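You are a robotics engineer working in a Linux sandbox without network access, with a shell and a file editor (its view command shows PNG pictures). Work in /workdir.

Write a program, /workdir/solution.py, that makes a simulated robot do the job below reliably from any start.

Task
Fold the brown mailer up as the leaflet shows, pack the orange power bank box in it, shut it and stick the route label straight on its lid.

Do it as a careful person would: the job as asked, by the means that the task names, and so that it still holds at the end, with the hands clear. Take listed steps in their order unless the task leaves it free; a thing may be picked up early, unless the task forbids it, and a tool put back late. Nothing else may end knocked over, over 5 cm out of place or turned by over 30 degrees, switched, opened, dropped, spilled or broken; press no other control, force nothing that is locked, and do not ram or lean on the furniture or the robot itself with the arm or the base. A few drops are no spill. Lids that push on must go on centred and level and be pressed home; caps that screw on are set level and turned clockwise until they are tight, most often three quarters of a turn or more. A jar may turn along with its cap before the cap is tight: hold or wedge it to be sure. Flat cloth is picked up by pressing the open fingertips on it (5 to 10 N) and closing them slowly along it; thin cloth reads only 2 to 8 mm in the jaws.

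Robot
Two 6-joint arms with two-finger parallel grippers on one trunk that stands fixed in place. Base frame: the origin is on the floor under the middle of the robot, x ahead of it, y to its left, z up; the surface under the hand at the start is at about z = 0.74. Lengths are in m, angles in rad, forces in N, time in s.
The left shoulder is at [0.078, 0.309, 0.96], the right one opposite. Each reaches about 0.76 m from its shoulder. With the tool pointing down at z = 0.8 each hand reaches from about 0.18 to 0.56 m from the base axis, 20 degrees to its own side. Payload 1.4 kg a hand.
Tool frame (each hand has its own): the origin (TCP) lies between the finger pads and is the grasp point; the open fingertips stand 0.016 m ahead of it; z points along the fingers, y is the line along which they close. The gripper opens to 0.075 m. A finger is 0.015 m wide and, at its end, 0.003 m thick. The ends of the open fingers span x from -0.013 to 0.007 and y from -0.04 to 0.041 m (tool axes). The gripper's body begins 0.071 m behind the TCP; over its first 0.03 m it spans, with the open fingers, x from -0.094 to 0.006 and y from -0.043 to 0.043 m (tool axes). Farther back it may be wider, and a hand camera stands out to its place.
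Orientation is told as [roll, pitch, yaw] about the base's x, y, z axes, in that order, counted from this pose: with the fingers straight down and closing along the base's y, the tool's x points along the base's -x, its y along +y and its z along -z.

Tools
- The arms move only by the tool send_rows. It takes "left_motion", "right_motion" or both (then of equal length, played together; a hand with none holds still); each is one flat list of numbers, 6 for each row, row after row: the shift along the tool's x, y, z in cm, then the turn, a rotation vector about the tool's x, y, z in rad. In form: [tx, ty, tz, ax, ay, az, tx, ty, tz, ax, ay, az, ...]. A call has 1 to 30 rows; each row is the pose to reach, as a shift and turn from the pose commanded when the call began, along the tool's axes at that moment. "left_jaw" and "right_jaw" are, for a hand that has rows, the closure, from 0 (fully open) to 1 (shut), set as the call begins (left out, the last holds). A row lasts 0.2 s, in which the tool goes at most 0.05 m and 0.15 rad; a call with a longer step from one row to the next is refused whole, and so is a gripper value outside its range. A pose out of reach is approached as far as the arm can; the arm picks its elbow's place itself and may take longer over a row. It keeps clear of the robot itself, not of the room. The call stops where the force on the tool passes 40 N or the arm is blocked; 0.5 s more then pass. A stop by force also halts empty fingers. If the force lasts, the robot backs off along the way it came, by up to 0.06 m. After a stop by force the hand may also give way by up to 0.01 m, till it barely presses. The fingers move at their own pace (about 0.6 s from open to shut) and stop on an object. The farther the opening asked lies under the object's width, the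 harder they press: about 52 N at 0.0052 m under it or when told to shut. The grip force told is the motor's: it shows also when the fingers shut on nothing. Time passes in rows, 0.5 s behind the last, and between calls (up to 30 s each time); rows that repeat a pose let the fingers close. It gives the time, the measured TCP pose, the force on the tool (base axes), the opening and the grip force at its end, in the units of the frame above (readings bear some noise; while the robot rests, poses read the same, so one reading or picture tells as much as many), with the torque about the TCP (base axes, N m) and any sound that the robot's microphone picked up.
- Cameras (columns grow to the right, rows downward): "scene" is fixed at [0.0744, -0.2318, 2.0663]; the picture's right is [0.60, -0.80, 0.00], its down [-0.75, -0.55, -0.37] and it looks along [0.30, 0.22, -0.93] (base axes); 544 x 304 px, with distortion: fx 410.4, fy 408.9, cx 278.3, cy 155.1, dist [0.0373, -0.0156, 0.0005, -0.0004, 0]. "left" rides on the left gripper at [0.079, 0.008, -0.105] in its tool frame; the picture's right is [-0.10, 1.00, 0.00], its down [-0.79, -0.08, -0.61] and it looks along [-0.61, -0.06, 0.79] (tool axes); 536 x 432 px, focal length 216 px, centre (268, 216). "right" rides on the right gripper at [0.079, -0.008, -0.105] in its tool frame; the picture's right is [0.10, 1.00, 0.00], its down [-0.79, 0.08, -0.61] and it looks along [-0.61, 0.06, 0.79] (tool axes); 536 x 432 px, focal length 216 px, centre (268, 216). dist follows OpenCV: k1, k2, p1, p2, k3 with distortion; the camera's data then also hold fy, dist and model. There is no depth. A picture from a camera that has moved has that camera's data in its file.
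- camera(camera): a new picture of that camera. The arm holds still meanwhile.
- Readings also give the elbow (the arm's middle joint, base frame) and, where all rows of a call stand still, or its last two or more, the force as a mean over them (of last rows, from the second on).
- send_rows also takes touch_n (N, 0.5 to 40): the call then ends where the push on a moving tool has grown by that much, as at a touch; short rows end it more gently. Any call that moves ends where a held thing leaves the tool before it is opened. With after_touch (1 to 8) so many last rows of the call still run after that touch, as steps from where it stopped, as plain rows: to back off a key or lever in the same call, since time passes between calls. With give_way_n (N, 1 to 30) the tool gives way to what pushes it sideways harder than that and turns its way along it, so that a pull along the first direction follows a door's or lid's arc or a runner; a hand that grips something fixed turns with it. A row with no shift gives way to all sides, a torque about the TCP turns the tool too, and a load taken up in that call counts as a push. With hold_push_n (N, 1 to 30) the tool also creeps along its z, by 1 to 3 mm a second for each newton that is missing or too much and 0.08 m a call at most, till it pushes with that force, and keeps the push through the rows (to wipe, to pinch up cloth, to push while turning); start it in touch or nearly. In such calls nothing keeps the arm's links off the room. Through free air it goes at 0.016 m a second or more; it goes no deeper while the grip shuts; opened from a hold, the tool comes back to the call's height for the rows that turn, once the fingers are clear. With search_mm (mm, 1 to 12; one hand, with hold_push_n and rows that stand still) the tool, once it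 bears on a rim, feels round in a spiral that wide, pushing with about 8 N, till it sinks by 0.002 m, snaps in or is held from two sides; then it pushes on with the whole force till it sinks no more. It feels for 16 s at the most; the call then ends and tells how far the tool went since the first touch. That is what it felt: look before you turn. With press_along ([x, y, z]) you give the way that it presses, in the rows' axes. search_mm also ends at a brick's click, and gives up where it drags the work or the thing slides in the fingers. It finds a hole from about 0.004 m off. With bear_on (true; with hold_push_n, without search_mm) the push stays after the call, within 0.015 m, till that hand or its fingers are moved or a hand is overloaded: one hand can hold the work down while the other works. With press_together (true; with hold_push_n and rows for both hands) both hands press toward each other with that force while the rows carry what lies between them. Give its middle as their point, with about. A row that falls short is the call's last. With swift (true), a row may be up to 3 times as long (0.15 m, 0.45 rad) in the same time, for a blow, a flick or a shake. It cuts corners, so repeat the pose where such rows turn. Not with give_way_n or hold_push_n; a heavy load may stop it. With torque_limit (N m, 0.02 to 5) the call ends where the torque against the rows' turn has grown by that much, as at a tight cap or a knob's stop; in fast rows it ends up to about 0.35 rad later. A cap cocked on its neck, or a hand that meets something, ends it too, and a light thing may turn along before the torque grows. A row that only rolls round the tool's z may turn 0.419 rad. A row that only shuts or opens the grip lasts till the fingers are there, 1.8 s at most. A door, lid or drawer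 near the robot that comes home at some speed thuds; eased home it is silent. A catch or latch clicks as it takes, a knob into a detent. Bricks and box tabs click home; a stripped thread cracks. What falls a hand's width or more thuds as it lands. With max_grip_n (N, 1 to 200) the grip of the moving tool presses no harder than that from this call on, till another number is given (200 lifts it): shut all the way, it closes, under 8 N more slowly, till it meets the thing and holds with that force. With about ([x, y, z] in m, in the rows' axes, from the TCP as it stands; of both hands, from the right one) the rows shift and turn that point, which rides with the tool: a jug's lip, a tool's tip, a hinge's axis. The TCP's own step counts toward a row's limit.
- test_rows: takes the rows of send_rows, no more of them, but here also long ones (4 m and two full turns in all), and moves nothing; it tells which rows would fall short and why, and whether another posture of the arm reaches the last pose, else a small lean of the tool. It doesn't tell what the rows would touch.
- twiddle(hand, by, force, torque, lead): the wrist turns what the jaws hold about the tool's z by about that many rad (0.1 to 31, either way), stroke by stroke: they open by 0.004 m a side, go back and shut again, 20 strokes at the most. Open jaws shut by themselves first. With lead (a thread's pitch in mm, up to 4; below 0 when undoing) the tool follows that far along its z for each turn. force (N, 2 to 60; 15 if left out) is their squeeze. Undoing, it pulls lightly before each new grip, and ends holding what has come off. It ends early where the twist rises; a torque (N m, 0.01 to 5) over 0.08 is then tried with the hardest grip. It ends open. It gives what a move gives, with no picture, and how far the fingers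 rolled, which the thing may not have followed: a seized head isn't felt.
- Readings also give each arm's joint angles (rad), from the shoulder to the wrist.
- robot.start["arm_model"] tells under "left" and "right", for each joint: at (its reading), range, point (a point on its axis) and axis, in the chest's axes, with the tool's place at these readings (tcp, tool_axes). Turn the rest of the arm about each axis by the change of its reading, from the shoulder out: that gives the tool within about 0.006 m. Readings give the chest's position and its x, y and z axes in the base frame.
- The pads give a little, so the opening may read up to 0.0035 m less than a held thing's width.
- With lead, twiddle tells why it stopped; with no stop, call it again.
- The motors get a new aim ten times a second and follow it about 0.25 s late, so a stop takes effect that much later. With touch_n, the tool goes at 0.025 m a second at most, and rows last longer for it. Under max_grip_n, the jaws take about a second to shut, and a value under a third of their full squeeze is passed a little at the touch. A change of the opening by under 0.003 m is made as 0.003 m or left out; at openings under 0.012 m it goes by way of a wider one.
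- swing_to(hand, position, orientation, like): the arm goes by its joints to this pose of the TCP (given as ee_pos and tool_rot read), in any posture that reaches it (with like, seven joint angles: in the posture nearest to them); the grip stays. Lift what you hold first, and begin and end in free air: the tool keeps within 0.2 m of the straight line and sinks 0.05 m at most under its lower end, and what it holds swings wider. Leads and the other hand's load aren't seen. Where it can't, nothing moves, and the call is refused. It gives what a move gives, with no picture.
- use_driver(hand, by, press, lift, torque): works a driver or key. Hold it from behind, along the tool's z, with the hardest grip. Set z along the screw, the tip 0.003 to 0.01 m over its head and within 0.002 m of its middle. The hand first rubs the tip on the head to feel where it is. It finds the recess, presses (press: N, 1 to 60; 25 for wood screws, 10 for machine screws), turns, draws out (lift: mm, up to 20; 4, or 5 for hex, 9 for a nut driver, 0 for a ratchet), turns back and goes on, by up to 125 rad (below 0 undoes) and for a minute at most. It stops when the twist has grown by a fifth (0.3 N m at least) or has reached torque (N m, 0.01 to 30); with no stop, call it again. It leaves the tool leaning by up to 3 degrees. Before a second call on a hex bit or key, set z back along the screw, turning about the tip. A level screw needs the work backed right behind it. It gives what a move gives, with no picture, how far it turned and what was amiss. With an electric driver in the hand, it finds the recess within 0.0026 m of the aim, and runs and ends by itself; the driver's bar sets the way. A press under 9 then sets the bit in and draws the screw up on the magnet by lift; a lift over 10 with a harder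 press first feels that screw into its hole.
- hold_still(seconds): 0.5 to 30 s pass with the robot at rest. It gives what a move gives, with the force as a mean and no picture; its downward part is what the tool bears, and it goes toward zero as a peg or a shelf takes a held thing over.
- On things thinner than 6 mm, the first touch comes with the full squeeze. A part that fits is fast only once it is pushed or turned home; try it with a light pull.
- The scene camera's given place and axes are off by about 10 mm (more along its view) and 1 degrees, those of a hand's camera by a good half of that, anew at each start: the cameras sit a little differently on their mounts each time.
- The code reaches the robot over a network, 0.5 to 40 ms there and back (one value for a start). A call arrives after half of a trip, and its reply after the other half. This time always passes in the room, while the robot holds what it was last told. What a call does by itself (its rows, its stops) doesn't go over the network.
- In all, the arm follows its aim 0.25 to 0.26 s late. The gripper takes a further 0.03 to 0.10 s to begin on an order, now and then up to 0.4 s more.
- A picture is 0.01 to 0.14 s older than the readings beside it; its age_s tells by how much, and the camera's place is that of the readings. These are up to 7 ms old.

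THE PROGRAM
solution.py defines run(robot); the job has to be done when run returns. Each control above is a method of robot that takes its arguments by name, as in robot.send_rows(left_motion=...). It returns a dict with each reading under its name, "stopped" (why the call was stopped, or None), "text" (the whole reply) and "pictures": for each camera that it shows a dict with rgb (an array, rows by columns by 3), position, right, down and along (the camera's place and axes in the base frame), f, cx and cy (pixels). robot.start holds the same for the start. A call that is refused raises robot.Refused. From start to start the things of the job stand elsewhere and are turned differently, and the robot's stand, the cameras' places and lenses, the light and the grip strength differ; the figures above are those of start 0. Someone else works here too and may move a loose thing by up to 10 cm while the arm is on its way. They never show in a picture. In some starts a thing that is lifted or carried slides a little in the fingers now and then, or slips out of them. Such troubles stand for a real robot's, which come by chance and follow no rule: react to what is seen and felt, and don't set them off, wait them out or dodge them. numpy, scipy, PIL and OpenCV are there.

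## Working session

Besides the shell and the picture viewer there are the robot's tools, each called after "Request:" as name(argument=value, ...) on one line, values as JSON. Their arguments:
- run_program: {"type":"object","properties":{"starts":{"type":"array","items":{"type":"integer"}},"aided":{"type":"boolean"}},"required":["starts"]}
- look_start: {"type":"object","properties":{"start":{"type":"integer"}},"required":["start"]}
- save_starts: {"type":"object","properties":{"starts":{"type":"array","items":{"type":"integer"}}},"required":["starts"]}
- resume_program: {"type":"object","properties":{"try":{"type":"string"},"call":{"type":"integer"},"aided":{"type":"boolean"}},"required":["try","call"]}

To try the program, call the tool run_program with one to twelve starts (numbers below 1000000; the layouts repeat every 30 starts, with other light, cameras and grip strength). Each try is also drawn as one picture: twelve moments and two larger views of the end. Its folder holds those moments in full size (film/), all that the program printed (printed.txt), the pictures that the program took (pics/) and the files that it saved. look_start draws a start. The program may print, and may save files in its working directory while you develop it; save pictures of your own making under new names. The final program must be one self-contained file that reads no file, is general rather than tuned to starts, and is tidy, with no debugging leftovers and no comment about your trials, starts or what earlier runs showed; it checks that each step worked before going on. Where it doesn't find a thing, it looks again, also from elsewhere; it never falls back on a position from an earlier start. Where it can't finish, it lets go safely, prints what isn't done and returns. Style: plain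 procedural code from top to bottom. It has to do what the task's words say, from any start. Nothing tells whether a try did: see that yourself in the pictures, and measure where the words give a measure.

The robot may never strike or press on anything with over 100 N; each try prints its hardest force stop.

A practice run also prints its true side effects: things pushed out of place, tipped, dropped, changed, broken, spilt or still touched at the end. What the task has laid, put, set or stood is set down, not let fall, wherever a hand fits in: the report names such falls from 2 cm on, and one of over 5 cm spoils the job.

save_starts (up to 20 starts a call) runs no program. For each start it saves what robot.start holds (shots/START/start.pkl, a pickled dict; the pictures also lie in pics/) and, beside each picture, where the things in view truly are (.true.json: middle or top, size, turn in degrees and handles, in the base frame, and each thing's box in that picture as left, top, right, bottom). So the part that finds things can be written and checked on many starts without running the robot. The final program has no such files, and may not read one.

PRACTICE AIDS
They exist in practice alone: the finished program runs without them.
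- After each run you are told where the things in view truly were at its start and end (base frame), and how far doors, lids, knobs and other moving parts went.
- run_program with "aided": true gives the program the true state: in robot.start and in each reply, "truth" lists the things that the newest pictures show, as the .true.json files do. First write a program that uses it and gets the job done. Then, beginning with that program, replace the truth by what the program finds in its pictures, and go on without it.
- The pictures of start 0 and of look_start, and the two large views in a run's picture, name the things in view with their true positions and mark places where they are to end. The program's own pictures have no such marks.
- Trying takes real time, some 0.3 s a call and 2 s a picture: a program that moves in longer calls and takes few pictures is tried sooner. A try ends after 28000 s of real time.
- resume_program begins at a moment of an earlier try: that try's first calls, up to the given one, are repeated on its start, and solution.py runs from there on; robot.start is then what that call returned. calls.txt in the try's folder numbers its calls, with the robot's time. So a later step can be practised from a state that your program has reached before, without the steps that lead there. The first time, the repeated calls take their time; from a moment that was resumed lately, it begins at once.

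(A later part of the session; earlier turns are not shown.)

```bash
cd /workdir; cat src/f_calibrate.py src/g_observe.py
```

```text
# ---------------------------------------------------------------- calibrating the arms on the flat blank

FINGERTIPS = np.array([[5.5, -39.4, 16], [5.5, 39.4, 16]])     # the corners that the hand's camera sees
ZERO_SPREAD = np.array([8, 12, 12, 60, 30, 50]) * 1e-3
RIGID = np.full(6 + len(FLAT), 1e-5)


def wake_up(robot):
    S.robot, S.arm, S.things, S.clicks = robot, {}, {}, 0
    S.scene = lens_pose(robot.start['pictures']['scene'])
    S.mailer = mailer(pose([0, 0, -1e4]), FLAT)
    for hand in HANDS:
        S.arm[hand] = SimpleNamespace(foot=FOOT[hand], zero=np.zeros(6), sag=SAG, friction=FRICTION, load=NO_LOAD,
                                      busy=False, lost=False)
    take_readings(robot.start)
    for hand in HANDS:
        arm, picture = S.arm[hand], robot.start['pictures'][hand]
        arm.mount = arm.given_mount = inverse(told_pose(hand, arm.read)) @ lens_pose(picture)
        arm.lens = view_of(picture, hand, arm.mount)
        restart_from_readings(hand)
        arm.lost = True


def view_from(hand, T):
    """The geometry of the view that a hand's camera has at a tool pose."""
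    return SimpleNamespace(**{**vars(S.arm[hand].lens), 'T': T @ S.arm[hand].mount})


def viewing_postures(hand, count):
    """Postures, as unlike as may be, from which the hand's camera sees much of the blank."""
    random = np.random.default_rng(1)
    n = 3000
    tilt, bearing, roll = 45 * np.sqrt(random.random(n)), random.uniform(0, 360, n), random.uniform(0, 360, n)
    R = turn(Z, bearing) @ turn(Y, tilt) @ turn(Z, roll) @ DOWN
    middle = apply(S.mailer.box, [0, 50, 0])
    T = pose(middle + random.uniform([-220, -250, 95], [120, 250, 190], (n, 3)), R)
    q = posture(hand, T)
    camera = T @ S.arm[hand].mount
    usable = joint_margin(q) > 0.15
    usable &= (unit(middle - camera[:, :3, 3]) * (camera[:, :3, :3] @ unit([0, -0.3, 1]))).sum(1) > cos(27)
    q = q[usable]
    q = q[clearance(hand, q, OPEN, obstacles()) > 35]
    if len(q) < count:
        raise Failed(f'the {hand} hand cannot look at the blank')
    scaled, chosen = q * [1.5, 0.7, 0.7, 1, 1.5, 1], [q[:, 5].argmin()]
    while len(chosen) < count:
        chosen.append(np.linalg.norm(scaled[:, None] - scaled[chosen], axis=2).min(1).argmax())
    return sorted(q[chosen], key=lambda p: p[5])


def find_fingertips(hand, views):
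    """The pixels of the open fingertips: the ends of what never shows card in the hand's pictures."""
    warmth = np.max([blurred(view.rgb[..., 0] - view.rgb[..., 2], 0.7) for view in views], 0)
    tips = []
    for guess in project(view_from(hand, np.eye(4)), FINGERTIPS)[0]:
        grid = guess + np.stack(np.meshgrid(np.arange(-40, 40, 0.25), np.arange(-35, 45, 0.25)), -1)
        patch = sample(warmth, grid)
        _, parts = cv2.connectedComponents((patch < 0.55 * np.percentile(patch, 70) + 5).astype(np.uint8))
        finger = parts == np.bincount(parts[-1], weights=parts[-1] > 0).argmax()
        rows, columns = np.nonzero(finger)
        end = rows < rows.min() + 8
        if rows.min() == 0 or not 8 < end.sum() / 4 < 80:
            return None
        tips.append([grid[0, 0, 0] + columns[end].mean() / 4, grid[rows.min(), 0, 1]])
    return np.array(tips)


def solve_calibration(sightings, tips, blank):
    """Find the arms' errors, the cameras' mounts and the blank's pose that explain all the sightings; give the misfit.

    With the tool down in front of its shoulder, an arm reads its position nearly right, whatever its errors.
    """
    trusted = {hand: pose(np.array([[300, 300, 800], [450, 300, 800], [350, 300, 950]]) * [1, -SIDE[hand], 1], DOWN)
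               for hand in HANDS}

    def unpack(x):
        for hand, part in zip(HANDS, x[3:].reshape(2, -1)):
            arm = S.arm[hand]
            arm.zero, arm.sag = part[:6] * ZERO_SPREAD, SAG * (1 + 0.2 * part[6:12])
            arm.mount = nudged(arm.given_mount, part[12:18] * spreads(7, 1))
            arm.foot = nudged(FOOT[hand], part[18:] * spreads([20, 10, 10], [0.2, 0.4, 0]) - [0, 0, 0, 0, 0.015, 0])
        return on_table(*(blank[:2, 3] + 25 * x[:2]), yaw_of(blank) + 1.5 * x[2])

    def misses(x):
        box, parts = unpack(x), [x]
        for hand in HANDS:
            q = motor_angles(hand, trusted[hand])
            parts.append((forward(hand, q + misreading(hand, q)) - trusted[hand])[:, :3, 3].ravel() / 3)
            own = [s for s in sightings if s.view.camera == hand]
            if own:
                read = np.array([s.read for s in own])
                tools = forward(hand, read + misreading(hand, read) - BACKLASH * np.array([s.heading for s in own]))
                cameras = blank @ inverse(box) @ tools @ S.arm[hand].mount
                parts += [s.whiten @ difference(camera, s.view.T) for s, camera in zip(own, cameras)]
            if tips.get(hand) is not None:
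                parts.append((project(view_from(hand, np.eye(4)), FINGERTIPS)[0] - tips[hand]).ravel() * 1.5)
        return np.concatenate(parts)

    result = least_squares(misses, np.zeros(51), loss='soft_l1', f_scale=2, max_nfev=20)
    S.mailer = mailer(unpack(result.x), FLAT)
    for hand in HANDS:
        S.arm[hand].q = S.arm[hand].aim + misreading(hand, S.arm[hand].aim)
    return np.sqrt(np.mean(result.fun ** 2))


def locate_camera(view, found, blank, spread, reaches):
    """Correct a view's pose so that the blank, which it shows at `found`, lies at `blank`."""
    view.T = view.guess = blank @ inverse(found) @ view.T
    return fit_mailer([view], mailer(blank, FLAT), RIGID, [spread], reaches)


def sight_blank(hand, blank):
    """Where the hand's camera is, told by the blank's outline; None if that is not plain to see."""
    arm, view = S.arm[hand], look(hand)
    found, _ = search_mailer(view, S.mailer, [(64, 8, 8, 4)])
    fit = locate_camera(view, found, blank, spreads(25, 7), (20, 14, 10, 6, 4, 3, 3))
    lag = arm.aim + arm.lead - arm.read
    if fit.count < 70 or fit.share < 0.85 or np.abs(lag).max() > 0.06:
        return None
    covariance = fit.covariance[-6:, -6:] + np.diag(spreads(0.7, 0.15) ** 2)
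    return SimpleNamespace(view=view, read=arm.read, heading=np.sign(arm.lead), lag=lag,
                           whiten=np.linalg.inv(np.linalg.cholesky(covariance)))


def calibrate():
    """Show the blank to each hand's camera from many sides, then place the scene camera by it too."""
    survey()
    blank, sightings, tips = S.mailer.box, [], {}
    for hand in HANDS:
        for q in viewing_postures(hand, 10):
            travel(hand, q, OPEN)
            sighting = sight_blank(hand, blank)
            if sighting:
                sightings.append(sighting)
                if len(sightings) % 3 == 1:
                    solve_calibration(sightings, tips, blank)
        own = [s for s in sightings if s.view.camera == hand]
        if len(own) < 5:
            raise Failed(f'the {hand} camera did not see the blank well')
        tips[hand] = find_fingertips(hand, [s.view for s in own])
        S.arm[hand].friction = np.median([FRICTION, FRICTION] + [np.abs(s.lag) for s in own], 0)
        park(hand)
    view = look('scene')
    found = find_blank(view)
    if found is None or np.abs(difference(found, blank) / spreads(7, 2)).max() > 1:
        raise Failed('the blank was moved')
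    if solve_calibration(sightings, tips, blank) > 1.6:
        raise Failed('the sightings of the blank do not agree')
    locate_camera(view, found, S.mailer.box, spreads(10, 1), (6, 4, 3, 3, 3))
    S.scene = view.T
    survey()


# ---------------------------------------------------------------- looking round

def looks_at(hand, target, near, far, lowest=15, highest=85):
    """Random postures, well clear of everything, in which the hand's camera looks at a point from between two distances."""
    random, n = np.random.default_rng(2), 2500
    bearing, rise = random.uniform(0, 360, (n, 1)), random.uniform(lowest, highest, (n, 1))
    out = cos(rise) * (cos(bearing) * X + sin(bearing) * Y) + sin(rise) * Z
    lens = pointing(random.normal(0, 0.1, (n, 3)) - out, X + 0.01 * Y, random.uniform(0, 360, (n, 1))) @ turn(X, -15)
    q = posture(hand, pose(target + out * random.uniform(near, far, (n, 1)), lens) @ inverse(S.arm[hand].mount))
    q = q[(joint_margin(q) > 0.1) & (q[:, 2] > 0.6)]
    return q[clearance(hand, q, OPEN, obstacles() + blocks_of(S.mailer)) > 32]


def find(finder, what):
    """Find a thing in the scene picture; failing that with the free hands parked, and then from their cameras."""
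    free = [hand for hand in HANDS if not S.arm[hand].busy]
    for camera in ['scene', 'scene'] + 2 * free:
        if camera != 'scene':
            postures = looks_at(camera, np.array([450, -180 * SIDE[camera], TABLE]), 380, 480, 55)
            travel(camera, postures[np.random.default_rng().integers(len(postures))])
        found = finder(look(camera))
        if found is not None:
            return found
        for hand in free:
            park(hand)
    raise Failed(f'{what} is not to be seen')


def survey():
    """Find everything on the table."""
    for hand in HANDS:
        park(hand, OPEN)
    S.table = find(find_table, 'the table')
    S.edges = GRID[S.table].min(0)[:2], GRID[S.table].max(0)[:2]
    S.things['leaflet'] = (find(find_leaflet, 'the leaflet') @ LEAFLET_AT, LEAFLET)
    S.things['feeder'] = (find(find_feeder, 'the label feeder') @ FEEDER_AT, FEEDER)
    S.mailer = mailer(find(find_blank, 'the mailer'), FLAT)
    S.things['bank'] = (find(find_bank, 'the power bank box'), BANK)


def hidden(eye, points, balls):
    rays = points - eye
    shares = np.clip((balls[0] - eye) @ rays.T / (rays ** 2).sum(1), 0, 1)
    return (np.linalg.norm(eye + shares[..., None] * rays - balls[0][:, None], axis=-1) < balls[1][:, None]).any(0)


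def doubt_left(hand, q, m, spread):
    """How unsure the mailer's pose and creases would still be after a picture from a posture."""
    view, own = view_from(hand, forward(hand, q)), arm_balls(hand, q, S.arm[hand].gap)
    eye, edges = view.T[:3, 3], visible_edges(view, m, slice(None, None, 2))
    seen = ~hidden(eye, edges.points, (own[0][:18], own[1][:18] + 3)) & ~hidden(eye, edges.points, balls_now(OTHER[hand]))
    rays = edges.points - eye
    behind = eye + rays * (TABLE - eye[2]) / np.minimum(rays[:, 2:], -1)
    backed = edges.clear & (within_table(behind) > 10) & (behind[:, 0] < S.things['leaflet'][0][0, 3] - 90)
    camera, rates = edge_rates(view, edges, m)
    J = np.c_[rates, camera]
    information = (J.T * seen * np.where(backed, 1, 0.04)) @ J + np.diag(np.r_[spread, spreads(1.3, 0.3)] ** -2.0)
    return np.sqrt(np.diag(np.linalg.inv(information)))[:len(spread)]


def take_best_view(hands, m, spread, names):
    """Bring one of some hands to where its camera tells most about some creases."""
    target = np.mean([(m.poses[name] @ MIDDLE[name])[:3, 3] for name in names], 0)
    wanted = [5 + NAMES.index(name) for name in names]

    def cost(choice):
        hand, q = choice
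        return np.log(1 + doubt_left(hand, q, m, spread)[wanted] ** 2).mean() + 0.12 * np.linalg.norm(q - S.arm[hand].q)

    choices = [(hand, q) for hand in hands for q in looks_at(hand, target, 170, 330)[:70 // len(hands)]]
    for hand, q in sorted(choices, key=cost)[:3]:
        try:
            return travel(hand, q)
        except Failed:
            continue


def shows_mailer(hand):
    view = view_from(hand, tool_pose(hand))
    return visible_edges(view, S.mailer, slice(None, None, 2)).clear.sum() > 25 and pixel_size(view, S.mailer.box) < 2


def observe(folds=None, shift=2.5, eyes=()):
    """Find the mailer anew. `folds` gives the expected angle and its doubt for creases that have changed.

    One of the hands in `eyes` first goes to where it sees those creases best.
    """
    folds = folds or {}
    m = S.mailer = folded(S.mailer, {name: angle for name, (angle, _) in folds.items()})
    doubts = {name: 3 for name in FLAT if abs(m.folds[name]) > 3} | {name: doubt for name, (_, doubt) in folds.items()}
    if eyes:
        take_best_view(eyes, m, mailer_spread(2.5, 1, doubts), [name for name in folds if doubts[name] > 4])
    for widen in (1, 2, 3):
        views = [look('scene')] + [look(hand) for hand in HANDS if shows_mailer(hand)]
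        if widen > 1:
            m = moved(m, search_mailer(views[0], m, [(130, 10, 42, 6), (8, 2, 6, 2)])[0])
        fit = track_mailer(views, m, mailer_spread(shift, shift / 2.5, {n: d * widen for n, d in doubts.items()}))
        if fit.count > 60 and max(misfit(view, fit.mailer) for view in views) < 0.03 * widen:
            S.mailer = moved(fit.mailer, on_table(*fit.mailer.box[:2, 3], yaw_of(fit.mailer.box)))
            return
        if widen > 1:
            for hand in HANDS:
                if not S.arm[hand].busy:
                    park(hand)
    raise Failed('the mailer does not look as expected')


def make_room(hand, ways, gap):
    """Park the other hand, if it is free and in the way."""
    other = OTHER[hand]
    near = min(gap_to_balls(balls_at(hand, w, gap), balls_now(other)) for w in ways) < 45
    if near and not S.arm[other].busy:
        park(other)


def reach(hand, ways, gap):
    """Travel to the first of some waypoints."""
    make_room(hand, ways, gap)
    travel(hand, posture(hand, pose_of(ways[0])), gap)
    return ways


def approach(hand, ways_for, gap):
    """Travel to the first of the waypoints that ways_for(mailer) gives, look again from there, and give them anew."""
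    before = reach(hand, ways_for(S.mailer), gap)
    observe()
    ways = ways_for(S.mailer)
    if np.linalg.norm(ways[0].p - before[0].p) > 20:
        raise Failed('the mailer was moved')
    return ways


def grasp(hand, force, least, most):
    """Shut the jaws, and check by their opening that they hold what they should."""
    set_jaws(hand, 0, force)
    wait(0.5)
    if not least < S.arm[hand].gap < most:
        raise Failed(f'the {hand} hand got no proper grip')
    S.arm[hand].busy = True


def let_go(hand, gap=30, back=50):
    set_jaws(hand, gap, 200)
    S.arm[hand].busy, S.arm[hand].load = False, NO_LOAD
    move({hand: [shifted(way_now(hand), back=back)]}, 80)


def back_off(hand):
    """Let go of whatever a hand holds, after setting the power bank box down, and draw the hand back."""
    arm = S.arm[hand]
    try:
        if len(arm.load) and 44 < arm.gap < 54:
            put_bank_back(hand)
        move({hand: [shifted(way_now(hand))]}, jaws={hand: min(OPEN, arm.gap + 20) * (arm.gap > 1)}, max_grip_n=200)
        if clearance(hand, arm.q, arm.gap, obstacles() + blocks_of(S.mailer)) < 25:
            move({hand: [shifted(way_now(hand), 12 * Z, 45)]}, 60)
    except Failed as reason:
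        print('While backing off:', reason)
    arm.busy, arm.load = False, NO_LOAD


def attempt(step, *arguments):
    """Run one step; if it goes wrong, back off and see how things stand."""
    S.last_step, S.failed_step = step, None
    try:
        step(*arguments)
    except Failed as reason:
        print(f'{step.__name__} went wrong: {reason}')
        S.failed_step = step
        for hand in HANDS:
            back_off(hand)
        take_stock()


def take_stock():
    if 'bank' not in S.things and not S.packed:
        S.things['bank'] = (find(find_bank, 'the power bank box'), BANK)
    try:
        observe({name: (S.mailer.folds[name], 20) for name in S.creases}, 10, HANDS if S.creases else ())
    except Failed as reason:
        print(reason)
```

```bash
cd /workdir; cat src/h_carry.py src/i_walls.py
```

```text
# ---------------------------------------------------------------- taking hold of the mailer

WALL = 59.7
GRIPS = dict(along=[-28, 28], side=[1, -1])     # beside the front wall's notch, with the camera to either end


def ray(degrees):
    return cos(degrees) * X + sin(degrees) * Z


def across(degrees, side, lean):
    """In a crease's frame: the fingers close across the crease and point at it from an angle, leaning along it."""
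    return pointing(sin(lean) * Y - cos(lean) * ray(degrees), side * Y)


def front_way(m, along, side, lean, angle=90, height=36, press=0):
    """Gripping the front wall, with the wall at an angle."""
    grip = way(along * Y + height * ray(angle), across(angle, side, lean), push=-press * Z)
    return placed(crease_frame(m, 'front'), [grip])[0]


def anchor_way(m, along, side, lean, tilt, gap, behind, height=1.5, press=0, pull=0, toward_outer=0):
    """Astride the front crease, with the inner fingertip on the base, `behind` the crease."""
    R, thickness = across(90 + tilt, side, lean), 1.25 * (1 + np.sign(tilt))
    shift = side * toward_outer * gap * Y
    p = along * Y - (behind + thickness) * X + height * Z + rotated(R, shift)
    tip = TIP - side * (gap / 2 + thickness) * Y + shift
    return placed(crease_frame(m, 'front'), [way(p, R, tip, -pull * X - press * Z)])[0]


def land(hand, k, tilt, press):
    """Set the open fingers down astride the front wall, the inner one pinning the base."""
    def ways_for(m):
        return [anchor_way(m, **k, tilt=tilt, gap=OPEN, behind=11.8, height=height, press=force, toward_outer=share)
                for height, force, share in ((35 + 0.6 * m.folds['front'], 0, 0), (6, 0, 0), (-3, 0, 0),
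                                             (1.5, press, 0.2 * (tilt < 0)))]

    ways = approach(hand, ways_for, OPEN)
    move({hand: ways[:2]}, 60)
    settle(hand, 0.7)
    move({hand: ways[2:]}, 30)


def gather(hand, k):
    """Grip the front wall where it stands low: the outer finger closes under it step by step and stands it up."""
    land(hand, k, 0, 12)
    for gap, behind in ((WALL + 1, 9), (WALL - 5, 7), (WALL - 12, 5), (WALL - 22, 4), (18, 4)):
        move({hand: [anchor_way(S.mailer, **k, tilt=0, gap=gap + 1, behind=behind, press=12, pull=3)]})
        set_jaws(hand, gap, 200)
        if S.arm[hand].squeeze > 24:
            raise Failed('the front wall jams between the fingers')
    move({hand: [front_way(S.mailer, **k, height=3)]}, 40)
    grasp(hand, 25, 1, 6)
    S.mailer = folded(S.mailer, {'front': 90})


def seize_ways(m, along, side, lean):
    angle = max(m.folds['front'], 66)
    grip = way(along * Y + 36 * ray(m.folds['front']), across(angle, side, lean))
    return placed(crease_frame(m, 'front'), [shifted(grip, 42 * ray(angle)), grip])


def seize(hand, k):
    """Grip the front wall where it stands high."""
    move({hand: approach(hand, lambda m: seize_ways(m, **k), 45)}, 60)
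    grasp(hand, 25, 1, 6)


def side_way(m, mark, lean=35, height=24, press=0):
    """Gripping a side wall that is rolled in."""
    grip = way(SIGN[mark] * 84.8 * X + height * Z, pointing(sin(lean) * Y - cos(lean) * Z, -Y), push=-press * Z)
    return placed(m.box, [grip])[0]


def seize_side(hand, mark):
    move({hand: approach(hand, lambda m: [side_way(m, mark, height=80), side_way(m, mark)], 36)}, 60)
    grasp(hand, 25, 4, 14)


# ---------------------------------------------------------------- moving the mailer

def table_room(m, boxes):
    """How far the mailer, at some poses, keeps from the things and the robot, and its base from the table's edges."""
    free = (GRID[..., 0] > 125).astype(np.uint8)
    for T, half in obstacles():
        corners = apply(T, np.array(list(itertools.product((-1, 1), repeat=3))) * half)
        cv2.fillConvexPoly(free, cv2.convexHull(((corners - GRID[0, 0])[:, 1::-1] / 4).round().astype(np.int32)), 0)
    distance = 4 * (cv2.distanceTransform(free, cv2.DIST_L2, 5) - cv2.distanceTransform(1 - free, cv2.DIST_L2, 5))
    poses = np.array(list(moved(m, np.eye(4)).poses.values()))[EDGE_OWNERS[::5]]
    points = rotated(poses[:, :3, :3], EDGE_POINTS[::5]) + poses[:, :3, 3]
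    cells = np.clip((apply(boxes, points) - GRID[0, 0])[..., :2] / 4, 0, np.array(free.shape) - 1).round().astype(int)
    return np.minimum(distance[cells[..., 0], cells[..., 1]].min(-1), within_table(boxes[..., :3, 3]) - 35)


def station(m, liked, planners):
    """A place for the mailer at which all of some plans leave room: where it is, or else near a liked place."""
    offsets = np.array(list(itertools.product(range(-80, 121, 20), range(-80, 201, 20), range(-30, 31, 10))))
    boxes = on_table(*(liked + offsets).T)
    spare = table_room(m, boxes)
    cost = np.linalg.norm(offsets / [50, 70, 25], axis=1) + np.exp((25 - spare) / 10)
    trials, here = [], abs(wrap(yaw_of(m.box) - liked[2])) < 30
    for _ in range(12):
        box = m.box if here and not trials else boxes[cost.argmin()]
        room = table_room(m, box)
        for planner in list(planners):
            if room > max([worst for worst, _ in trials], default=-1e3):
                room = min(room, planner(moved(m, box)).room)
                planners = [planner] + [other for other in planners if other is not planner]
        trials.append((room, box))
        if room > 12 - 1.2 * len(trials) - 7 * (box is m.box):
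            break
        apart = np.c_[boxes[:, :2, 3] - box[:2, 3], wrap(liked[2] + offsets[:, 2] - yaw_of(box))] / [45, 45, 18]
        cost += 2.5 * np.exp(-(apart ** 2).sum(1))
    return max(trials, key=lambda trial: trial[0])[1]


def carry_leg(m, goal, grips):
    """Plan the mailer's way over the table; give the grip to begin with and the poses to take it through.

    Each grip is a hand, its waypoint on the mailer as it lies, and how much it is shunned. The way may change grips.
    """
    xs, ys = (m.box[i, 3] + np.arange(-700, 701, 25) for i in range(2))
    xs, ys = xs[(xs > min(240, m.box[0, 3]) - 30) & (xs < 690)], ys[(ys > -260) & (ys < 450)]
    places = np.stack(np.meshgrid(xs, ys, yaw_of(m.box) + np.arange(0, 360, 12), indexing='ij'), -1)
    boxes = on_table(*np.moveaxis(places, -1, 0))
    spare = table_room(m, boxes)
    spare[[0, -1]] = spare[:, [0, -1]] = -1e3
    usable = spare > min(-10, table_room(m, m.box) - 10)
    toll = np.full((len(grips) + 1,) + spare.shape, np.inf)
    for i, (hand, grip, shunned) in enumerate(grips):
        T = boxes[usable] @ inverse(m.box) @ pose_of(grip)
        q = posture(hand, T)
        body = apply(T, [(0, 0, -20), (-60, 0, -80), (60, 0, -105), (-44, 0, -170)]), np.full(4, 45)
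        room = np.minimum.reduce([150 * joint_margin(q), 50 * np.nan_to_num(q[:, 2] - 0.55), gap_to_trunk(body)])
        toll[i][usable] = np.where(room > 0, 1 + shunned + 6 * np.exp(-room / 8) + np.exp((25 - spare[usable]) / 8), np.inf)
    index = np.arange(toll.size).reshape(toll.shape)
    links = [(np.roll(index, step, (1, 2, 3)), np.linalg.norm(step)) for step in itertools.product((-1, 0, 1), repeat=3)]
    valid, hub = np.isfinite(toll), np.broadcast_to(index[-1], toll.shape)
    first = np.concatenate([index[valid]] * (len(links) + 1) + [hub[valid]])
    second = np.concatenate([to[valid] for to, _ in links] + [hub[valid], index[valid]])
    costs = np.concatenate([toll[valid] * length for _, length in links] + [toll[valid] * 15] * 2)
    begin, end = (np.linalg.norm(np.c_[places[..., :2].reshape(-1, 2) - T[:2, 3], 2 * wrap(
        places[..., 2].ravel() - yaw_of(T))], axis=1) for T in (m.box, goal))
    total, before = dijkstra(csr_matrix((costs, (first, second)), (toll.size,) * 2), indices=index[-1].flat[begin.argmin()],
                             return_predecessors=True)
    route = [index[-1].flat[(total[index[-1].ravel()] + 3 * end ** 1.5).argmin()]]
    while before[route[0]] >= 0:
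        route.insert(0, before[route[0]])
    layers, cells = np.divmod(route, spare.size)
    if len(route) < 3:
        if not valid.reshape(len(toll), -1)[:, cells[0]].any():
            raise Failed('the mailer cannot be carried from here')
        return toll.reshape(len(toll), -1)[:, cells[0]].argmin(), m.box[None]
    count = (layers[1:] != layers[1]).argmax()
    path = places.reshape(-1, 3)[cells[1:count + 1]]
    if count == len(route) - 2 and end[cells[-1]] < 45:
        path = np.vstack([path[:max(1, count - 1)], [*goal[:2, 3], yaw_of(goal)]])
    path[:, 2] = np.unwrap(path[:, 2], period=360)
    path[1:-1] = (path[:-2] + path[1:-1] + path[2:]) / 3
    return layers[1], on_table(*path.T)


def carry(hand, grip, boxes, press=1):
    """Slide the mailer, a little lifted where it is gripped, through some poses."""
    local = placed(inverse(S.mailer.box), [grip])
    ways = [placed(pose(4 * Z) @ box, local)[0] for box in boxes]
    make_room(hand, ways, 10)
    S.mailer = moved(S.mailer, boxes[-1])
    move({hand: ways + [way(ways[-1].p - 4 * Z, ways[-1].R, push=-press * Z)]}, 110)


def is_at(goal):
    return np.abs(difference(S.mailer.box, goal) / spreads(30, 9)).max() < 1


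def carry_by_front(goal):
    """Carry the mailer by its front wall, as far toward a goal as one grip will do."""
    low = S.mailer.folds['front'] < 58
    choices = [(hand, dict(along=along, side=side, lean=lean)) for hand in HANDS
               for along, side, lean in itertools.product(*GRIPS.values(), (-28, -14, 0, 14, 28))]
    grips = [(hand, front_way(S.mailer, **k, height=3 if low else 36), abs(k['lean']) / 50) for hand, k in choices]
    chosen, boxes = carry_leg(S.mailer, goal, grips)
    hand, k = choices[chosen]
    (gather if low else seize)(hand, k)
    rest = max(S.mailer.folds['front'] * (not low), 48)
    carry(hand, front_way(S.mailer, **k, height=3 if low else 36), boxes)
    if low:
        wait(max(1, 7 - len(boxes) / 3))
        set_jaws(hand, OPEN, 200)
        S.arm[hand].busy = False
        aside = shifted(way_now(hand), 14 * crease_frame(S.mailer, 'front')[:3, 0] + 2 * Z)
        move({hand: [aside, shifted(aside, 70 * Z)]}, 80)
    else:
        let_go(hand, 45)
    observe({'front': (rest, 8)}, 12, [hand])


def shove_ways(m, edge, distance, rise, bearing, roll):
    """A shut fingertip on the table pushes one of the flat blank's edges; also gives where that leaves the blank."""
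    point, inward = (part[np.ravel(edge)].reshape(np.shape(edge)[:-1] + (3,)) for part in (EDGE_POINTS * [1, 1, 0], -EDGE_NORMALS))
    R = pointing(cos(rise) * (cos(bearing) * X + sin(bearing) * Y) - sin(rise) * Z, -X, roll)
    ways = placed(m.box, [way(point + ahead * inward + height * Z, np.eye(3), push=-press * Z) for ahead, height, press in
                          ((-14, 40, 0), (-14, 0, 0), (-14, 0, 3), (distance, 0, 3), (distance - 10, 0, 1), (distance - 10, 40, 0))])
    centre = np.array([0, 55, 0])
    lever = np.cross(point - centre, inward)[..., 2:]
    slide = distance / (1 + (lever / 125) ** 2)
    R_slid = spin(Z, (slide * lever / 125 ** 2)[..., 0])
    return [way(w.p, R, push=w.push) for w in ways], m.box @ pose(centre + slide * inward - R_slid @ centre, R_slid)


def shove_blank():
    """Push the flat blank to where its front wall can be pinched."""
    beside = np.round(EDGE_POINTS[:, None, :2] + EDGE_NORMALS[:, None, :2] * np.array([[3], [12], [26]]) + 279.5).astype(int)
    edges = np.flatnonzero((cv2.dilate(PLAN, np.ones((3, 3)))[tuple(np.clip(beside, 0, 559).T[::-1])] < 0).all(0))

    def plan(hand, pincher):
        def rooms(along, side, lean, **k):
            ways, box = shove_ways(S.mailer, **k)
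            after = np.min(np.broadcast_arrays(*pinch_rooms(moved(S.mailer, box), pincher, along=along, side=side, lean=lean)), 0)
            hopeless = np.linalg.norm(apply(box, CREASE['front'])[:, :2] - [380, 50], axis=1) * (after < -100)
            return [3 * ease(hand, ways), 3 * within_table(ways[0].p), 3 * table_room(S.mailer, box), after - 8 - hopeless / 5]
        return search(rooms, 20, edge=list(edges), distance=(15, 40, 100), rise=(55, 85, 90), bearing=(-70, 0, 70),
                      roll=(-120, 0, 120), **GRIPS, lean=(-25, 0, 25))

    hand, best = max(((hand, plan(hand, pincher)) for hand in HANDS for pincher in HANDS), key=lambda choice: choice[1].merit)
    k = {name: value for name, value in best.options.items() if name not in ('along', 'side', 'lean')}
    move({hand: approach(hand, lambda m: shove_ways(m, **k)[0], 0)}, 50)
    S.mailer = moved(S.mailer, shove_ways(S.mailer, **k)[1])
    observe(shift=20)


# ---------------------------------------------------------------- the front wall
# A crease springs back by a quarter of its angle and some 17 degrees, even if held for ten seconds: so all are overfolded.

def pinch_rooms(m, hand, **k):
    ways = [anchor_way(m, **k, tilt=tilt, gap=70, behind=10, press=17) for tilt in (0, 32)]
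    return [ease(hand, ways, 70) - 0.3 * np.abs(k['lean'][:, 0]), within_table(ways[0].p) - 5]


def plan_pinch(m, hand):
    return search(lambda **k: pinch_rooms(m, hand, **k), **GRIPS, lean=(-35, 0, 35))


def pinch_front():
    """Raise the front wall a little off the table: the outer finger grips its edge and rolls it up about the inner."""
    hand, plan = best_hand(plan_pinch, S.mailer)
    k, rest = agreed(plan), S.mailer.folds['front']
    tilt, gap = np.clip(rest - 8, -2.3, 0), WALL + 6.3
    land(hand, k, tilt, 17)

    def pinching(rolled, press=17, **more):
        return anchor_way(S.mailer, **k, tilt=tilt + rolled, gap=gap - rolled / 15, behind=7.8, press=press, **more)

    move({hand: [pinching(0, toward_outer=0.2 * (tilt < 0))] * 2}, jaws={hand: WALL + 2.3}, max_grip_n=200)
    move({hand: [pinching(rolled) for rolled in (4, 10, 18, 25, 32)]}, 40)
    wait(5)
    move({hand: [pinching(32, 4), anchor_way(S.mailer, **k, tilt=tilt + 32, gap=OPEN, behind=7.8, height=55)]}, jaws={hand: OPEN})
    observe({'front': (rest + 8, 8)}, 3, [hand])


def overfold_ways(m, along, side, lean):
    return [front_way(m, along, side, lean, angle, press=2) for angle in np.linspace(90, 142, 5)]


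def plan_overfold(m, hand):
    return search(lambda **k: [ease(hand, seize_ways(m, **k) + overfold_ways(m, **k), 20)], **GRIPS, lean=(-35, 0, 35))


def fold_front():
    hand, plan = best_hand(plan_overfold, S.mailer)
    k = agreed(plan)
    make_room(hand, overfold_ways(S.mailer, **k), 10)
    seize(hand, k)
    move({hand: overfold_ways(S.mailer, **k)}, 60)
    wait(9)
    move({hand: [front_way(S.mailer, **k, angle=angle, press=1) for angle in np.linspace(142, 87, 5)]}, 60)
    let_go(hand)
    observe({'front': (84, 6)}, 4, [hand])


# ---------------------------------------------------------------- the back wall
# The mailer lies with its lid to the left. The left hand pushes the wall up while the right holds the base down.

def tilt_ways(m, **k):
    """Turning the front wall outward lifts the back of the blank off the table."""
    return [front_way(m, **k, angle=angle, press=1) for angle in (65, 46, 27, 45, 62)]


def straddle_ways(m, **k):
    return [anchor_way(m, **k, tilt=tilt, gap=OPEN, behind=25, height=height, press=press)
            for tilt, height, press in ((-10, 22, 0), (3, -3, 0), (3, 1.5, 12))]


def prop_ways(m, along, side, lean):
    """The shut fingers lean in over the front wall and pin the base, out of the lid's way."""
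    return placed(crease_frame(m, 'front'), [
        way(along * Y - behind * X + height * Z, across(angle, side, lean), push=-press * Z) for behind, height, angle, press in
        ((18, 85, 68, 0), (28, 40, 64, 0), (31, 5, 56, 0), (31, -2, 56, 0), (31, 3, 56, 12))])


def creep_ways(m, along, side, lean_out, lean):
    """In under the lid, to just behind the back wall."""
    return placed(crease_frame(m, 'back'), [
        way(out * X - along * Y + height * Z, across(angle, side, mix(lean_out, lean, share))) for out, height, angle, share in
        ((245, 55, 32, 0), (195, 42, 22, 0), (130, 38, 15, 0.5), (31, 38, 10, 1))])


def plough_ways(m, angles, along, side, lean, **_):
    return placed(crease_frame(m, 'back'), [
        way(47 * ray(angle) + 4.5 * ray(angle - 90) - along * Y, across(10 + 0.42 * (angle - 60), side, lean),
            push=ray(angle + 90) * (angle - 50) / 17) for angle in angles])


def plan_tilt(m):
    return search(lambda **k: [ease('right', seize_ways(m, **k) + tilt_ways(m, **k), 5), ease('right', straddle_ways(m, **k), OPEN),
                               within_table(straddle_ways(m, **k)[-1].p) - 10], **GRIPS, lean=(-30, 0, 30))


def plan_prop(m):
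    return search(lambda **k: [ease('right', prop_ways(m, **k)), within_table(prop_ways(m, **k)[-1].p) - 10],
                  **GRIPS, lean=(-30, 0, 30))


def plan_plough(m, along):
    return search(lambda **k: [ease('left', creep_ways(m, along, **k) + plough_ways(m, (70, 110, 154), along, **k))],
                  side=[1, -1], lean_out=(-35, 0, 35), lean=(-30, 0, 30))


def raise_back():
    """Get the left fingertip behind the back wall, and bend the wall up far enough to stay clear of the table."""
    holder = agreed(plan_tilt(S.mailer))
    k = dict(agreed(plan_plough(S.mailer, holder['along'])), along=holder['along'])
    reach('left', [shifted(creep_ways(S.mailer, **k)[0], back=25)], 0)
    seize('right', holder)
    move({'right': tilt_ways(S.mailer, **holder)[:3]}, 40)
    move({'left': creep_ways(S.mailer, **k)}, 80)
    move({'right': tilt_ways(S.mailer, **holder)[3:]}, 40)
    set_jaws('right', OPEN, 200)
    move({'right': straddle_ways(S.mailer, **holder)}, 30)
    S.mailer, S.arm['left'].busy = moved(S.mailer, S.mailer.box @ pose(-12 * Y)), True
    observe({'back': (40, 10), 'lid': (0, 8), 'front': (70, 8)}, 10)
    drive({'left': plough_ways(S.mailer, (60, 80, 100), **k)}, 15)
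    wait(7)
    move({'left': plough_ways(S.mailer, (80, 60), **k) + creep_ways(S.mailer, **k)[:1:-1]}, 80)
    move({'right': [shifted(way_now('right')), shifted(way_now('right'), 85 * Z)]})
    S.arm['left'].busy = S.arm['right'].busy = False
    observe({'back': (50, 8), 'lid': (0, 6), 'front': (72, 6)}, 4, ['right'])


def fold_back():
    holder = agreed(plan_prop(S.mailer))
    k = dict(agreed(plan_plough(S.mailer, holder['along'])), along=holder['along'])
    reach('left', creep_ways(S.mailer, **k)[2:], 0)
    props = approach('right', lambda m: prop_ways(m, **holder), 0)
    move({'right': props}, 50)
    move({'left': creep_ways(S.mailer, **k)[3:] + plough_ways(S.mailer, [70], **k)}, 70)
    drive({'left': plough_ways(S.mailer, (84, 98, 113, 128, 142, 150, 154), **k)}, 27)
    wait(10)
    ways = plough_ways(S.mailer, (142, 128, 113, 98, 84), **k)
    move({'left': ways[:3] + [shifted(ways[3]), shifted(ways[4]), shifted(ways[4], 20 * Z, 50)]}, 70)
    move({'right': [props[2], shifted(props[2], back=50), props[0]]})
    observe({'back': (90, 8), 'lid': (-20, 10), 'front': (68, 7), 'back ear+': (-35, 15), 'back ear-': (-35, 15)}, 4, HANDS)


def station_for_walls():
    planners = [plan_prop, lambda m: plan_plough(m, plan_prop(m).options['along'])]
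    if S.mailer.folds['back'] < 35:
        planners += [plan_tilt, lambda m: best_hand(plan_overfold, folded(m, {'front': 50}))[1]]
    return station(folded(S.mailer, {'front': 80}), np.array([410, 60, 0]), planners)


def work_on_walls():
    folds = S.mailer.folds
    if folds['front'] < 20 or folds['front'] < 30 and S.failed_step == carry_by_front:
        awkward = folds['front'] < 3 and best_hand(plan_pinch, S.mailer)[1].room < 8
        return attempt(shove_blank if awkward else pinch_front)
    goal = station_for_walls()
    if folds['front'] < 38 or not is_at(goal):
        return attempt(carry_by_front, goal)
    if folds['front'] < (74 if folds['back'] < 35 else 58):
        return attempt(fold_front)
    attempt(raise_back if folds['back'] < 35 else fold_back)
```

```bash
cd /workdir; cat src/j_sides.py src/k_bank.py
```

```text
# ---------------------------------------------------------------- the ears and the side walls
# The mailer lies with its front to the robot. Each hand folds the side nearer to it while the other holds the mailer.

WORKER = {'-': 'left', '+': 'right'}
FRONT_HOLD = dict(along=50, side=1, lean=-30)


def hold_way(m, mark, lifted=False):
    """The hand that holds the mailer while a side is folded; lifted, it lets a fingertip in under that side's flap."""
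    if mark == '-':
        lift = moved(m, pose(32 * Z) @ m.box)
        return front_way(lift, **FRONT_HOLD, angle=76) if lifted else front_way(m, **FRONT_HOLD, press=4)
    tilt = pose(-90 * X) @ pose([0, 0, 0], turn(Y, -9)) @ pose(90 * X)
    return side_way(moved(m, m.box @ tilt), '-', press=1) if lifted else side_way(m, '-', press=4)


def holder_balls(m, mark):
    return balls_at(OTHER[WORKER[mark]], hold_way(m, mark), 6)


def plan_hold(m, mark):
    ways = [shifted(hold_way(m, mark), 50 * Z), hold_way(m, mark), hold_way(m, mark, True)]
    return SimpleNamespace(room=ease(OTHER[WORKER[mark]], ways, 30)[0])


def hold(mark):
    holder = OTHER[WORKER[mark]]
    if S.arm[holder].busy:
        return
    if mark == '-':
        seize(holder, FRONT_HOLD)
        S.mailer = folded(S.mailer, {'front': 90})
    else:
        seize_side(holder, '-')
    move({holder: [hold_way(S.mailer, mark)]}, 40)


def ear_ways(m, name, rise_out, rise, lean, roll_out, roll):
    """A shut fingertip sweeps an ear round, from where it stands to well past square."""
    wall, out, begin = name[:-5], SIGN[name[-1]] * X, min(m.folds[name], 30)
    root = apply(m.poses[wall], CREASE[name] - 12 * OUTWARD[wall])

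    def toward(angle):
        return m.poses[wall][:3, :3] @ (cos(angle) * out + sin(angle) * Z)

    def axes(share):
        height = mix(rise_out, rise, share)
        fingers = tan(lean * share) * OUTWARD[wall] - cos(height) * out - sin(height) * Z
        return m.box[:3, :3] @ pointing(fingers, Z, mix(roll_out, roll, share))

    return [way(root + far * toward(begin) + behind * toward(begin - 90) + up * Z, axes(0))
            for far, behind, up in ((75, 18, 40), (37, 14, 0))] + [
        way(root + 33 * toward(angle) + 6 * toward(angle - 90), axes(np.clip((angle - 30) / 100, 0, 1)),
            push=toward(angle + 90) * angle / 70) for angle in [(begin + 40) / 2, *np.linspace(40, 153, 6)]]


def plan_ear(m, name):
    mark, blocks = name[-1], blocks_of(m, 'lid', 'wing', 'tuck', 'back')
    return search(lambda **k: [ease(WORKER[mark], ear_ways(m, name, **k), 0, blocks, holder_balls(m, mark)) + 5], 14,
                  rise_out=(42, 52, 65), rise=(40, 55, 70), lean=(-10, 0, 40), roll_out=(-110, 0, 110), roll=(-110, 0, 110))


def fold_ear(name):
    mark, hand = name[-1], WORKER[name[-1]]
    hold(mark)
    k = agreed(plan_ear(S.mailer, name))
    ways = approach(hand, lambda m: ear_ways(m, name, **k), 0)
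    move({hand: ways[:5]}, 70)
    drive({hand: ways[5:] + ways[-1:]}, 10)
    wait(8)
    move({hand: [ways[7], ways[6], shifted(ways[5]), shifted(ways[5], 45 * SIGN[mark] * S.mailer.box[:3, 0] + 20 * Z)]}, 70)
    observe({name: (80, 30), 'back': (S.mailer.folds['back'] - 5, 7), 'lid': (S.mailer.folds['lid'], 4)}, 3, [hand])


def nudge_ways(m, rise, lean, roll):
    """A shut fingertip reaches in behind the back wall and stands it upright."""
    R = m.box[:3, :3] @ pointing(cos(rise) * X - sin(rise) * Z - tan(lean) * Y, -Y, roll)
    return [way(apply(crease_frame(m, 'back'), along * Y + 44 * ray(angle) + behind * ray(angle - 90)), R,
                push=-push * m.box[:3, 1]) for along, angle, behind, push in
            ((125, m.folds['back'], 22, 0), (68, m.folds['back'], 18, 0), (68, 92, 5, 3))]


def plan_nudge(m):
    def rooms(**k):
        ways = nudge_ways(m, **k)
        return [ease('left', ways[:2], 0, blocks_of(m)) + 8, ease('left', ways[2:], 0, blocks_of(folded(m, {'back': 92}))) + 8]
    return search(rooms, rise=(8, 20, 50), lean=(-5, 10, 35), roll=(-110, 0, 110))


def nudge_back():
    hold('-')
    ways = reach('left', nudge_ways(S.mailer, **agreed(plan_nudge(S.mailer))), 0)
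    move({'left': ways[1:]}, 50)
    wait(2)
    move({'left': ways[1::-1]}, 60)
    observe({'back': (90, 4), 'lid': (S.mailer.folds['lid'], 4)})


def roll_ways(m, mark, rise, lean_out, lean):
    """A fingertip gets under a side flap and curls it up; then the fingers open and take the outer wall between them."""
    side = -SIGN[mark]

    def at(p, angle, share, gap=0, push=(0, 0, 0)):
        return way(p, across(angle, side, -side * mix(lean_out, lean, share)),
                   TIP + side * (gap / 2 + 1.3) * (gap > 0) * Y, push)

    under = [at(59 * ray(a) + 6.8 * ray(a + b / 2) + 33 * ray(a + b) + 4 * ray(a + b - 90), 36, share, 0, ray(a + b + 90) * a / 60)
             for a, b, share in ((15, 5, 0), (30, 15, 0.1), (45, 25, 0.3), (58, 38, 0.5))]
    astride = [at(height * ray(a) + 3 * ray(a - 90), angle, share, 40, push) for a, height, angle, share, push in (
        (62, 52, 35, 0.6, -X), (80, 48, 48, 0.8, -X), (88, 47, 65, 1, -X - Z), (89, 42, 86, 1, -3 * Z))]
    return placed(crease_frame(m, 'outer' + mark), [at([144, 0, 35], rise, 0), at([138, 0, 4], rise, 0), at([102, 0, 2], 40, 0)]
                  + under + astride)


def fork_way(m, mark, lean, height, gap, press=0):
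    """Astride a side wall, the outer finger against it."""
    side = -SIGN[mark]
    fork = way(2 * X + height * Z, across(90, side, -side * lean), TIP + side * gap / 2 * Y, -press * Z)
    return placed(crease_frame(m, 'outer' + mark), [fork])[0]


def plan_roll(m, mark):
    def rooms(**k):
        ways, around = roll_ways(m, mark, **k), (blocks_of(m, 'lid', 'wing', 'tuck'), holder_balls(m, mark))
        return [ease(WORKER[mark], ways[:7], 0, *around) + 4,
                ease(WORKER[mark], ways[7:] + [fork_way(m, mark, k['lean'], 28, 28)], 30, *around) + 5]
    return search(rooms, 5, rise=(40, 40, 65), lean_out=(-20, 0, 35), lean=(28, 35, 40))


def roll_side(mark):
    """Stand the outer wall up and roll the inner wall in over the ears, till its tab clicks into the slot."""
    hand, holder = WORKER[mark], OTHER[WORKER[mark]]
    hold(mark)
    k = agreed(plan_roll(S.mailer, mark))
    ways, lean = reach(hand, roll_ways(S.mailer, mark, **k), 0), k['lean']
    move({hand: ways[1:2]}, 60)
    settle(hand)
    move({holder: [hold_way(S.mailer, mark, True)]}, 50)
    move({hand: ways[2:3]}, 60)
    move({holder: [shifted(hold_way(S.mailer, mark), 4 * Z), hold_way(S.mailer, mark)]}, 50)
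    observe({'outer' + mark: (S.mailer.folds['outer' + mark] + 4, 4), 'inner' + mark: (S.mailer.folds['inner' + mark], 4)}, 4)
    ways, clicks = roll_ways(S.mailer, mark, **k), S.clicks
    move({hand: ways[3:7]}, 60)
    move({hand: ways[7:8]}, 60, {hand: 40}, max_grip_n=200)
    move({hand: ways[8:]}, 50)
    move({hand: [fork_way(S.mailer, mark, lean, 28, 28, 3)]}, 30, {hand: 28})
    drive({hand: [fork_way(S.mailer, mark, lean, 16, 24, 2)] * 2}, 10)
    move({hand: [fork_way(S.mailer, mark, lean, 16, 10)] * 3}, 30, {hand: 0}, insist=True, max_grip_n=22)
    wait(1)
    move({hand: [fork_way(S.mailer, mark, lean, 14, 10, 12), fork_way(S.mailer, mark, lean, 16, 10)]}, 30)
    let_go(hand, 26, 65)
    S.locked[mark] = S.clicks > clicks
    doubt = 3 if S.locked[mark] else 20
    observe({'outer' + mark: (90, doubt), 'top' + mark: (81, doubt), 'inner' + mark: (98, doubt)}, 3, [] if S.locked[mark] else [hand])


def top_ways(m, mark, rise, lean, side):
    R = pointing(tan(lean) * Y - SIGN[mark] * cos(rise) * X - sin(rise) * Z, side * X)
    return placed(m.box, [way([SIGN[mark] * 84.5, -8, height], R, push=-press * Z) for height, press in ((90, 0), (61, 0), (62, 12))])


def press_side(mark):
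    """Press on top of a side wall whose tab sits in the slot but has not clicked."""
    hand, clicks = WORKER[mark], S.clicks
    k = agreed(search(lambda **k: [ease(hand, top_ways(S.mailer, mark, **k), 30, blocks_of(S.mailer), balls_now(OTHER[hand]))],
                      rise=(70, 90, 100), lean=(-5, 0, 15), side=[1, -1]))
    ways = approach(hand, lambda m: top_ways(m, mark, **k), 30)
    move({hand: ways}, 40)
    wait(1)
    move({hand: ways[1::-1]})
    S.locked[mark] = S.clicks > clicks


def station_for_side(mark):
    m = folded(S.mailer, {'front': 90})
    eared = {'front ear' + mark: 90, 'back ear' + mark: 90}
    planners = [lambda m: plan_hold(m, mark), lambda m: plan_roll(folded(m, eared), mark)]
    planners += [functools.partial(plan_ear, name=name) for name in eared if m.folds[name] < 65]
    if mark == '-':
        planners.append(lambda m: plan_nudge(folded(m, {**eared, 'back': 80})))
    return station(m, np.array([410, 20, -85] if mark == '-' else [410, 120, -92]), planners)


def carry_by_side(goal):
    hold('+')
    here = np.array([*S.mailer.box[:2, 3], yaw_of(S.mailer.box)])
    there = np.array([*goal[:2, 3], here[2] + wrap(yaw_of(goal) - here[2])])
    carry('left', hold_way(S.mailer, '+'), on_table(*np.linspace(here, there, 5).T), 4)
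    observe(shift=6)


def work_on_side(mark):
    folds = S.mailer.folds
    if not S.arm[OTHER[WORKER[mark]]].busy:
        goal = station_for_side(mark)
        if not is_at(goal):
            return attempt(carry_by_front if mark == '-' else carry_by_side, goal)
    if folds['outer' + mark] > 80 and folds['top' + mark] + folds['inner' + mark] > 165 and S.last_step != press_side:
        return attempt(press_side, mark)
    for name in ('front ear' + mark, 'back ear' + mark):
        if folds[name] < 65:
            return attempt(fold_ear, name)
    if mark == '-' and folds['back'] < 88 and S.last_step != nudge_back:
        return attempt(nudge_back)
    attempt(roll_side, mark)


# ---------------------------------------------------------------- the power bank box

def bank_way(T, side, lean, up=0):
    return placed(T, [way((up - 4) * Z, pointing(sin(lean) * X - cos(lean) * Z, side * X))])[0]


def take_bank(hand, k):
    """Grip the power bank box by its long sides, after a last look at it; give the pose that it had."""
    T = S.things['bank'][0]
    reach(hand, [bank_way(T, **k, up=65)], OPEN)
    del S.things['bank']
    seen = find_bank(look(hand), T)
    if seen is None or np.linalg.norm(difference(seen, T)[:3]) > 18:
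        raise Failed('the power bank box is not where it was')
    move({hand: [bank_way(seen, **k, up=40), bank_way(seen, **k)]}, 60)
    grasp(hand, 15, 44, 54)
    S.arm[hand].load = np.c_[apply(inverse(pose_of(bank_way(seen, **k))) @ seen, np.outer([-35, 0, 35], X)), [27] * 3]
    S.bank_taken = (k, seen)
    return seen


def set_bank_down(hand, k, T):
    if not 44 < S.arm[hand].gap < 54:
        raise Failed('the power bank box has slipped out')
    move({hand: [bank_way(T, **k, up=6)]}, 60)
    move({hand: [bank_way(T, **k, up=-3)]}, 25)
    set_jaws(hand, 62, 200)
    S.arm[hand].busy, S.arm[hand].load = False, NO_LOAD
    move({hand: [bank_way(T, **k, up=85)]}, 80)
    return find_bank(look(hand), T)


def put_bank_back(hand):
    k, T = S.bank_taken
    reach(hand, [bank_way(T, **k, up=45)], None)
    set_bank_down(hand, k, T)


def bank_is_clear():
    """Whether the power bank box lies to the left of where the mailer will be folded."""
    return apply(S.things['bank'][0], BANK * [(1, 1, 0), (1, -1, 0), (-1, 1, 0), (-1, -1, 0)])[:, 1].min() > 445


def park_bank():
    here = S.things['bank'][0]
    others = [block for name, block in S.things.items() if name != 'bank'] + blocks_of(S.mailer)

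    def place(x, y, turned):
        return pose(x * X + y * Y + (TABLE + 15) * Z, pointing(Z, here[:3, 0], turned))

    def plan(m, hand):
        def rooms(side, lean, **where):
            there = place(**where)
            ends = apply(there, np.outer([-30, 0, 30], X))
            ways = [bank_way(T, side, lean, 45) for T in (here, there)]
            return [ease(hand, ways, OPEN) + 8, within_table(ends).min(1) - 25, gap_to_blocks((ends, np.full(3, 40)), others),
                    ends[..., 1].min(1) - 480]
        return search(rooms, side=[1, -1], lean=(-25, 0, 25), x=(260, 380, 540), y=(480, 560, 640), turned=(-90, 0, 90))

    hand, best = best_hand(plan, S.mailer)
    k = agreed(best)
    there = place(k.pop('x'), k.pop('y'), k.pop('turned'))
    here = take_bank(hand, k)
    move({hand: [bank_way(T, **k, up=22) for T in (here, there)]}, 120)
    seen = set_bank_down(hand, k, there)
    S.things['bank'] = (find(find_bank, 'the power bank box') if seen is None else seen, BANK)


def in_mailer(m, turned):
    return m.box @ pose(18 * Z, pointing(Z, X, turned))


def plan_packing(m, hand):
    here, walls = S.things['bank'][0], blocks_of(m, 'lid', 'wing', 'tuck', 'outer', 'top', 'inner')
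    return search(lambda turned, **k: [
        ease(hand, [bank_way(here, **k, up=up) for up in (45, 70)], OPEN) + 8,
        ease(hand, [bank_way(in_mailer(m, turned), **k, up=up) for up in (0, 40, 80)], 55, walls)],
        side=[1, -1], turned=[0, 180], lean=(-35, 0, 35))


def pack_bank():
    hand, plan = best_hand(plan_packing, S.mailer)
    k = agreed(plan)
    turned = k.pop('turned')
    park(OTHER[hand])
    here = take_bank(hand, k)
    move({hand: [bank_way(here, **k, up=45)]}, 80)
    ways = approach(hand, lambda m: [bank_way(in_mailer(m, turned), **k, up=78)], None)
    move({hand: ways})
    there = in_mailer(S.mailer, turned)
    seen = set_bank_down(hand, k, there)
    if seen is None:
        raise Failed('the power bank box is not to be seen in the mailer')
    S.packed = True
    observe()
```

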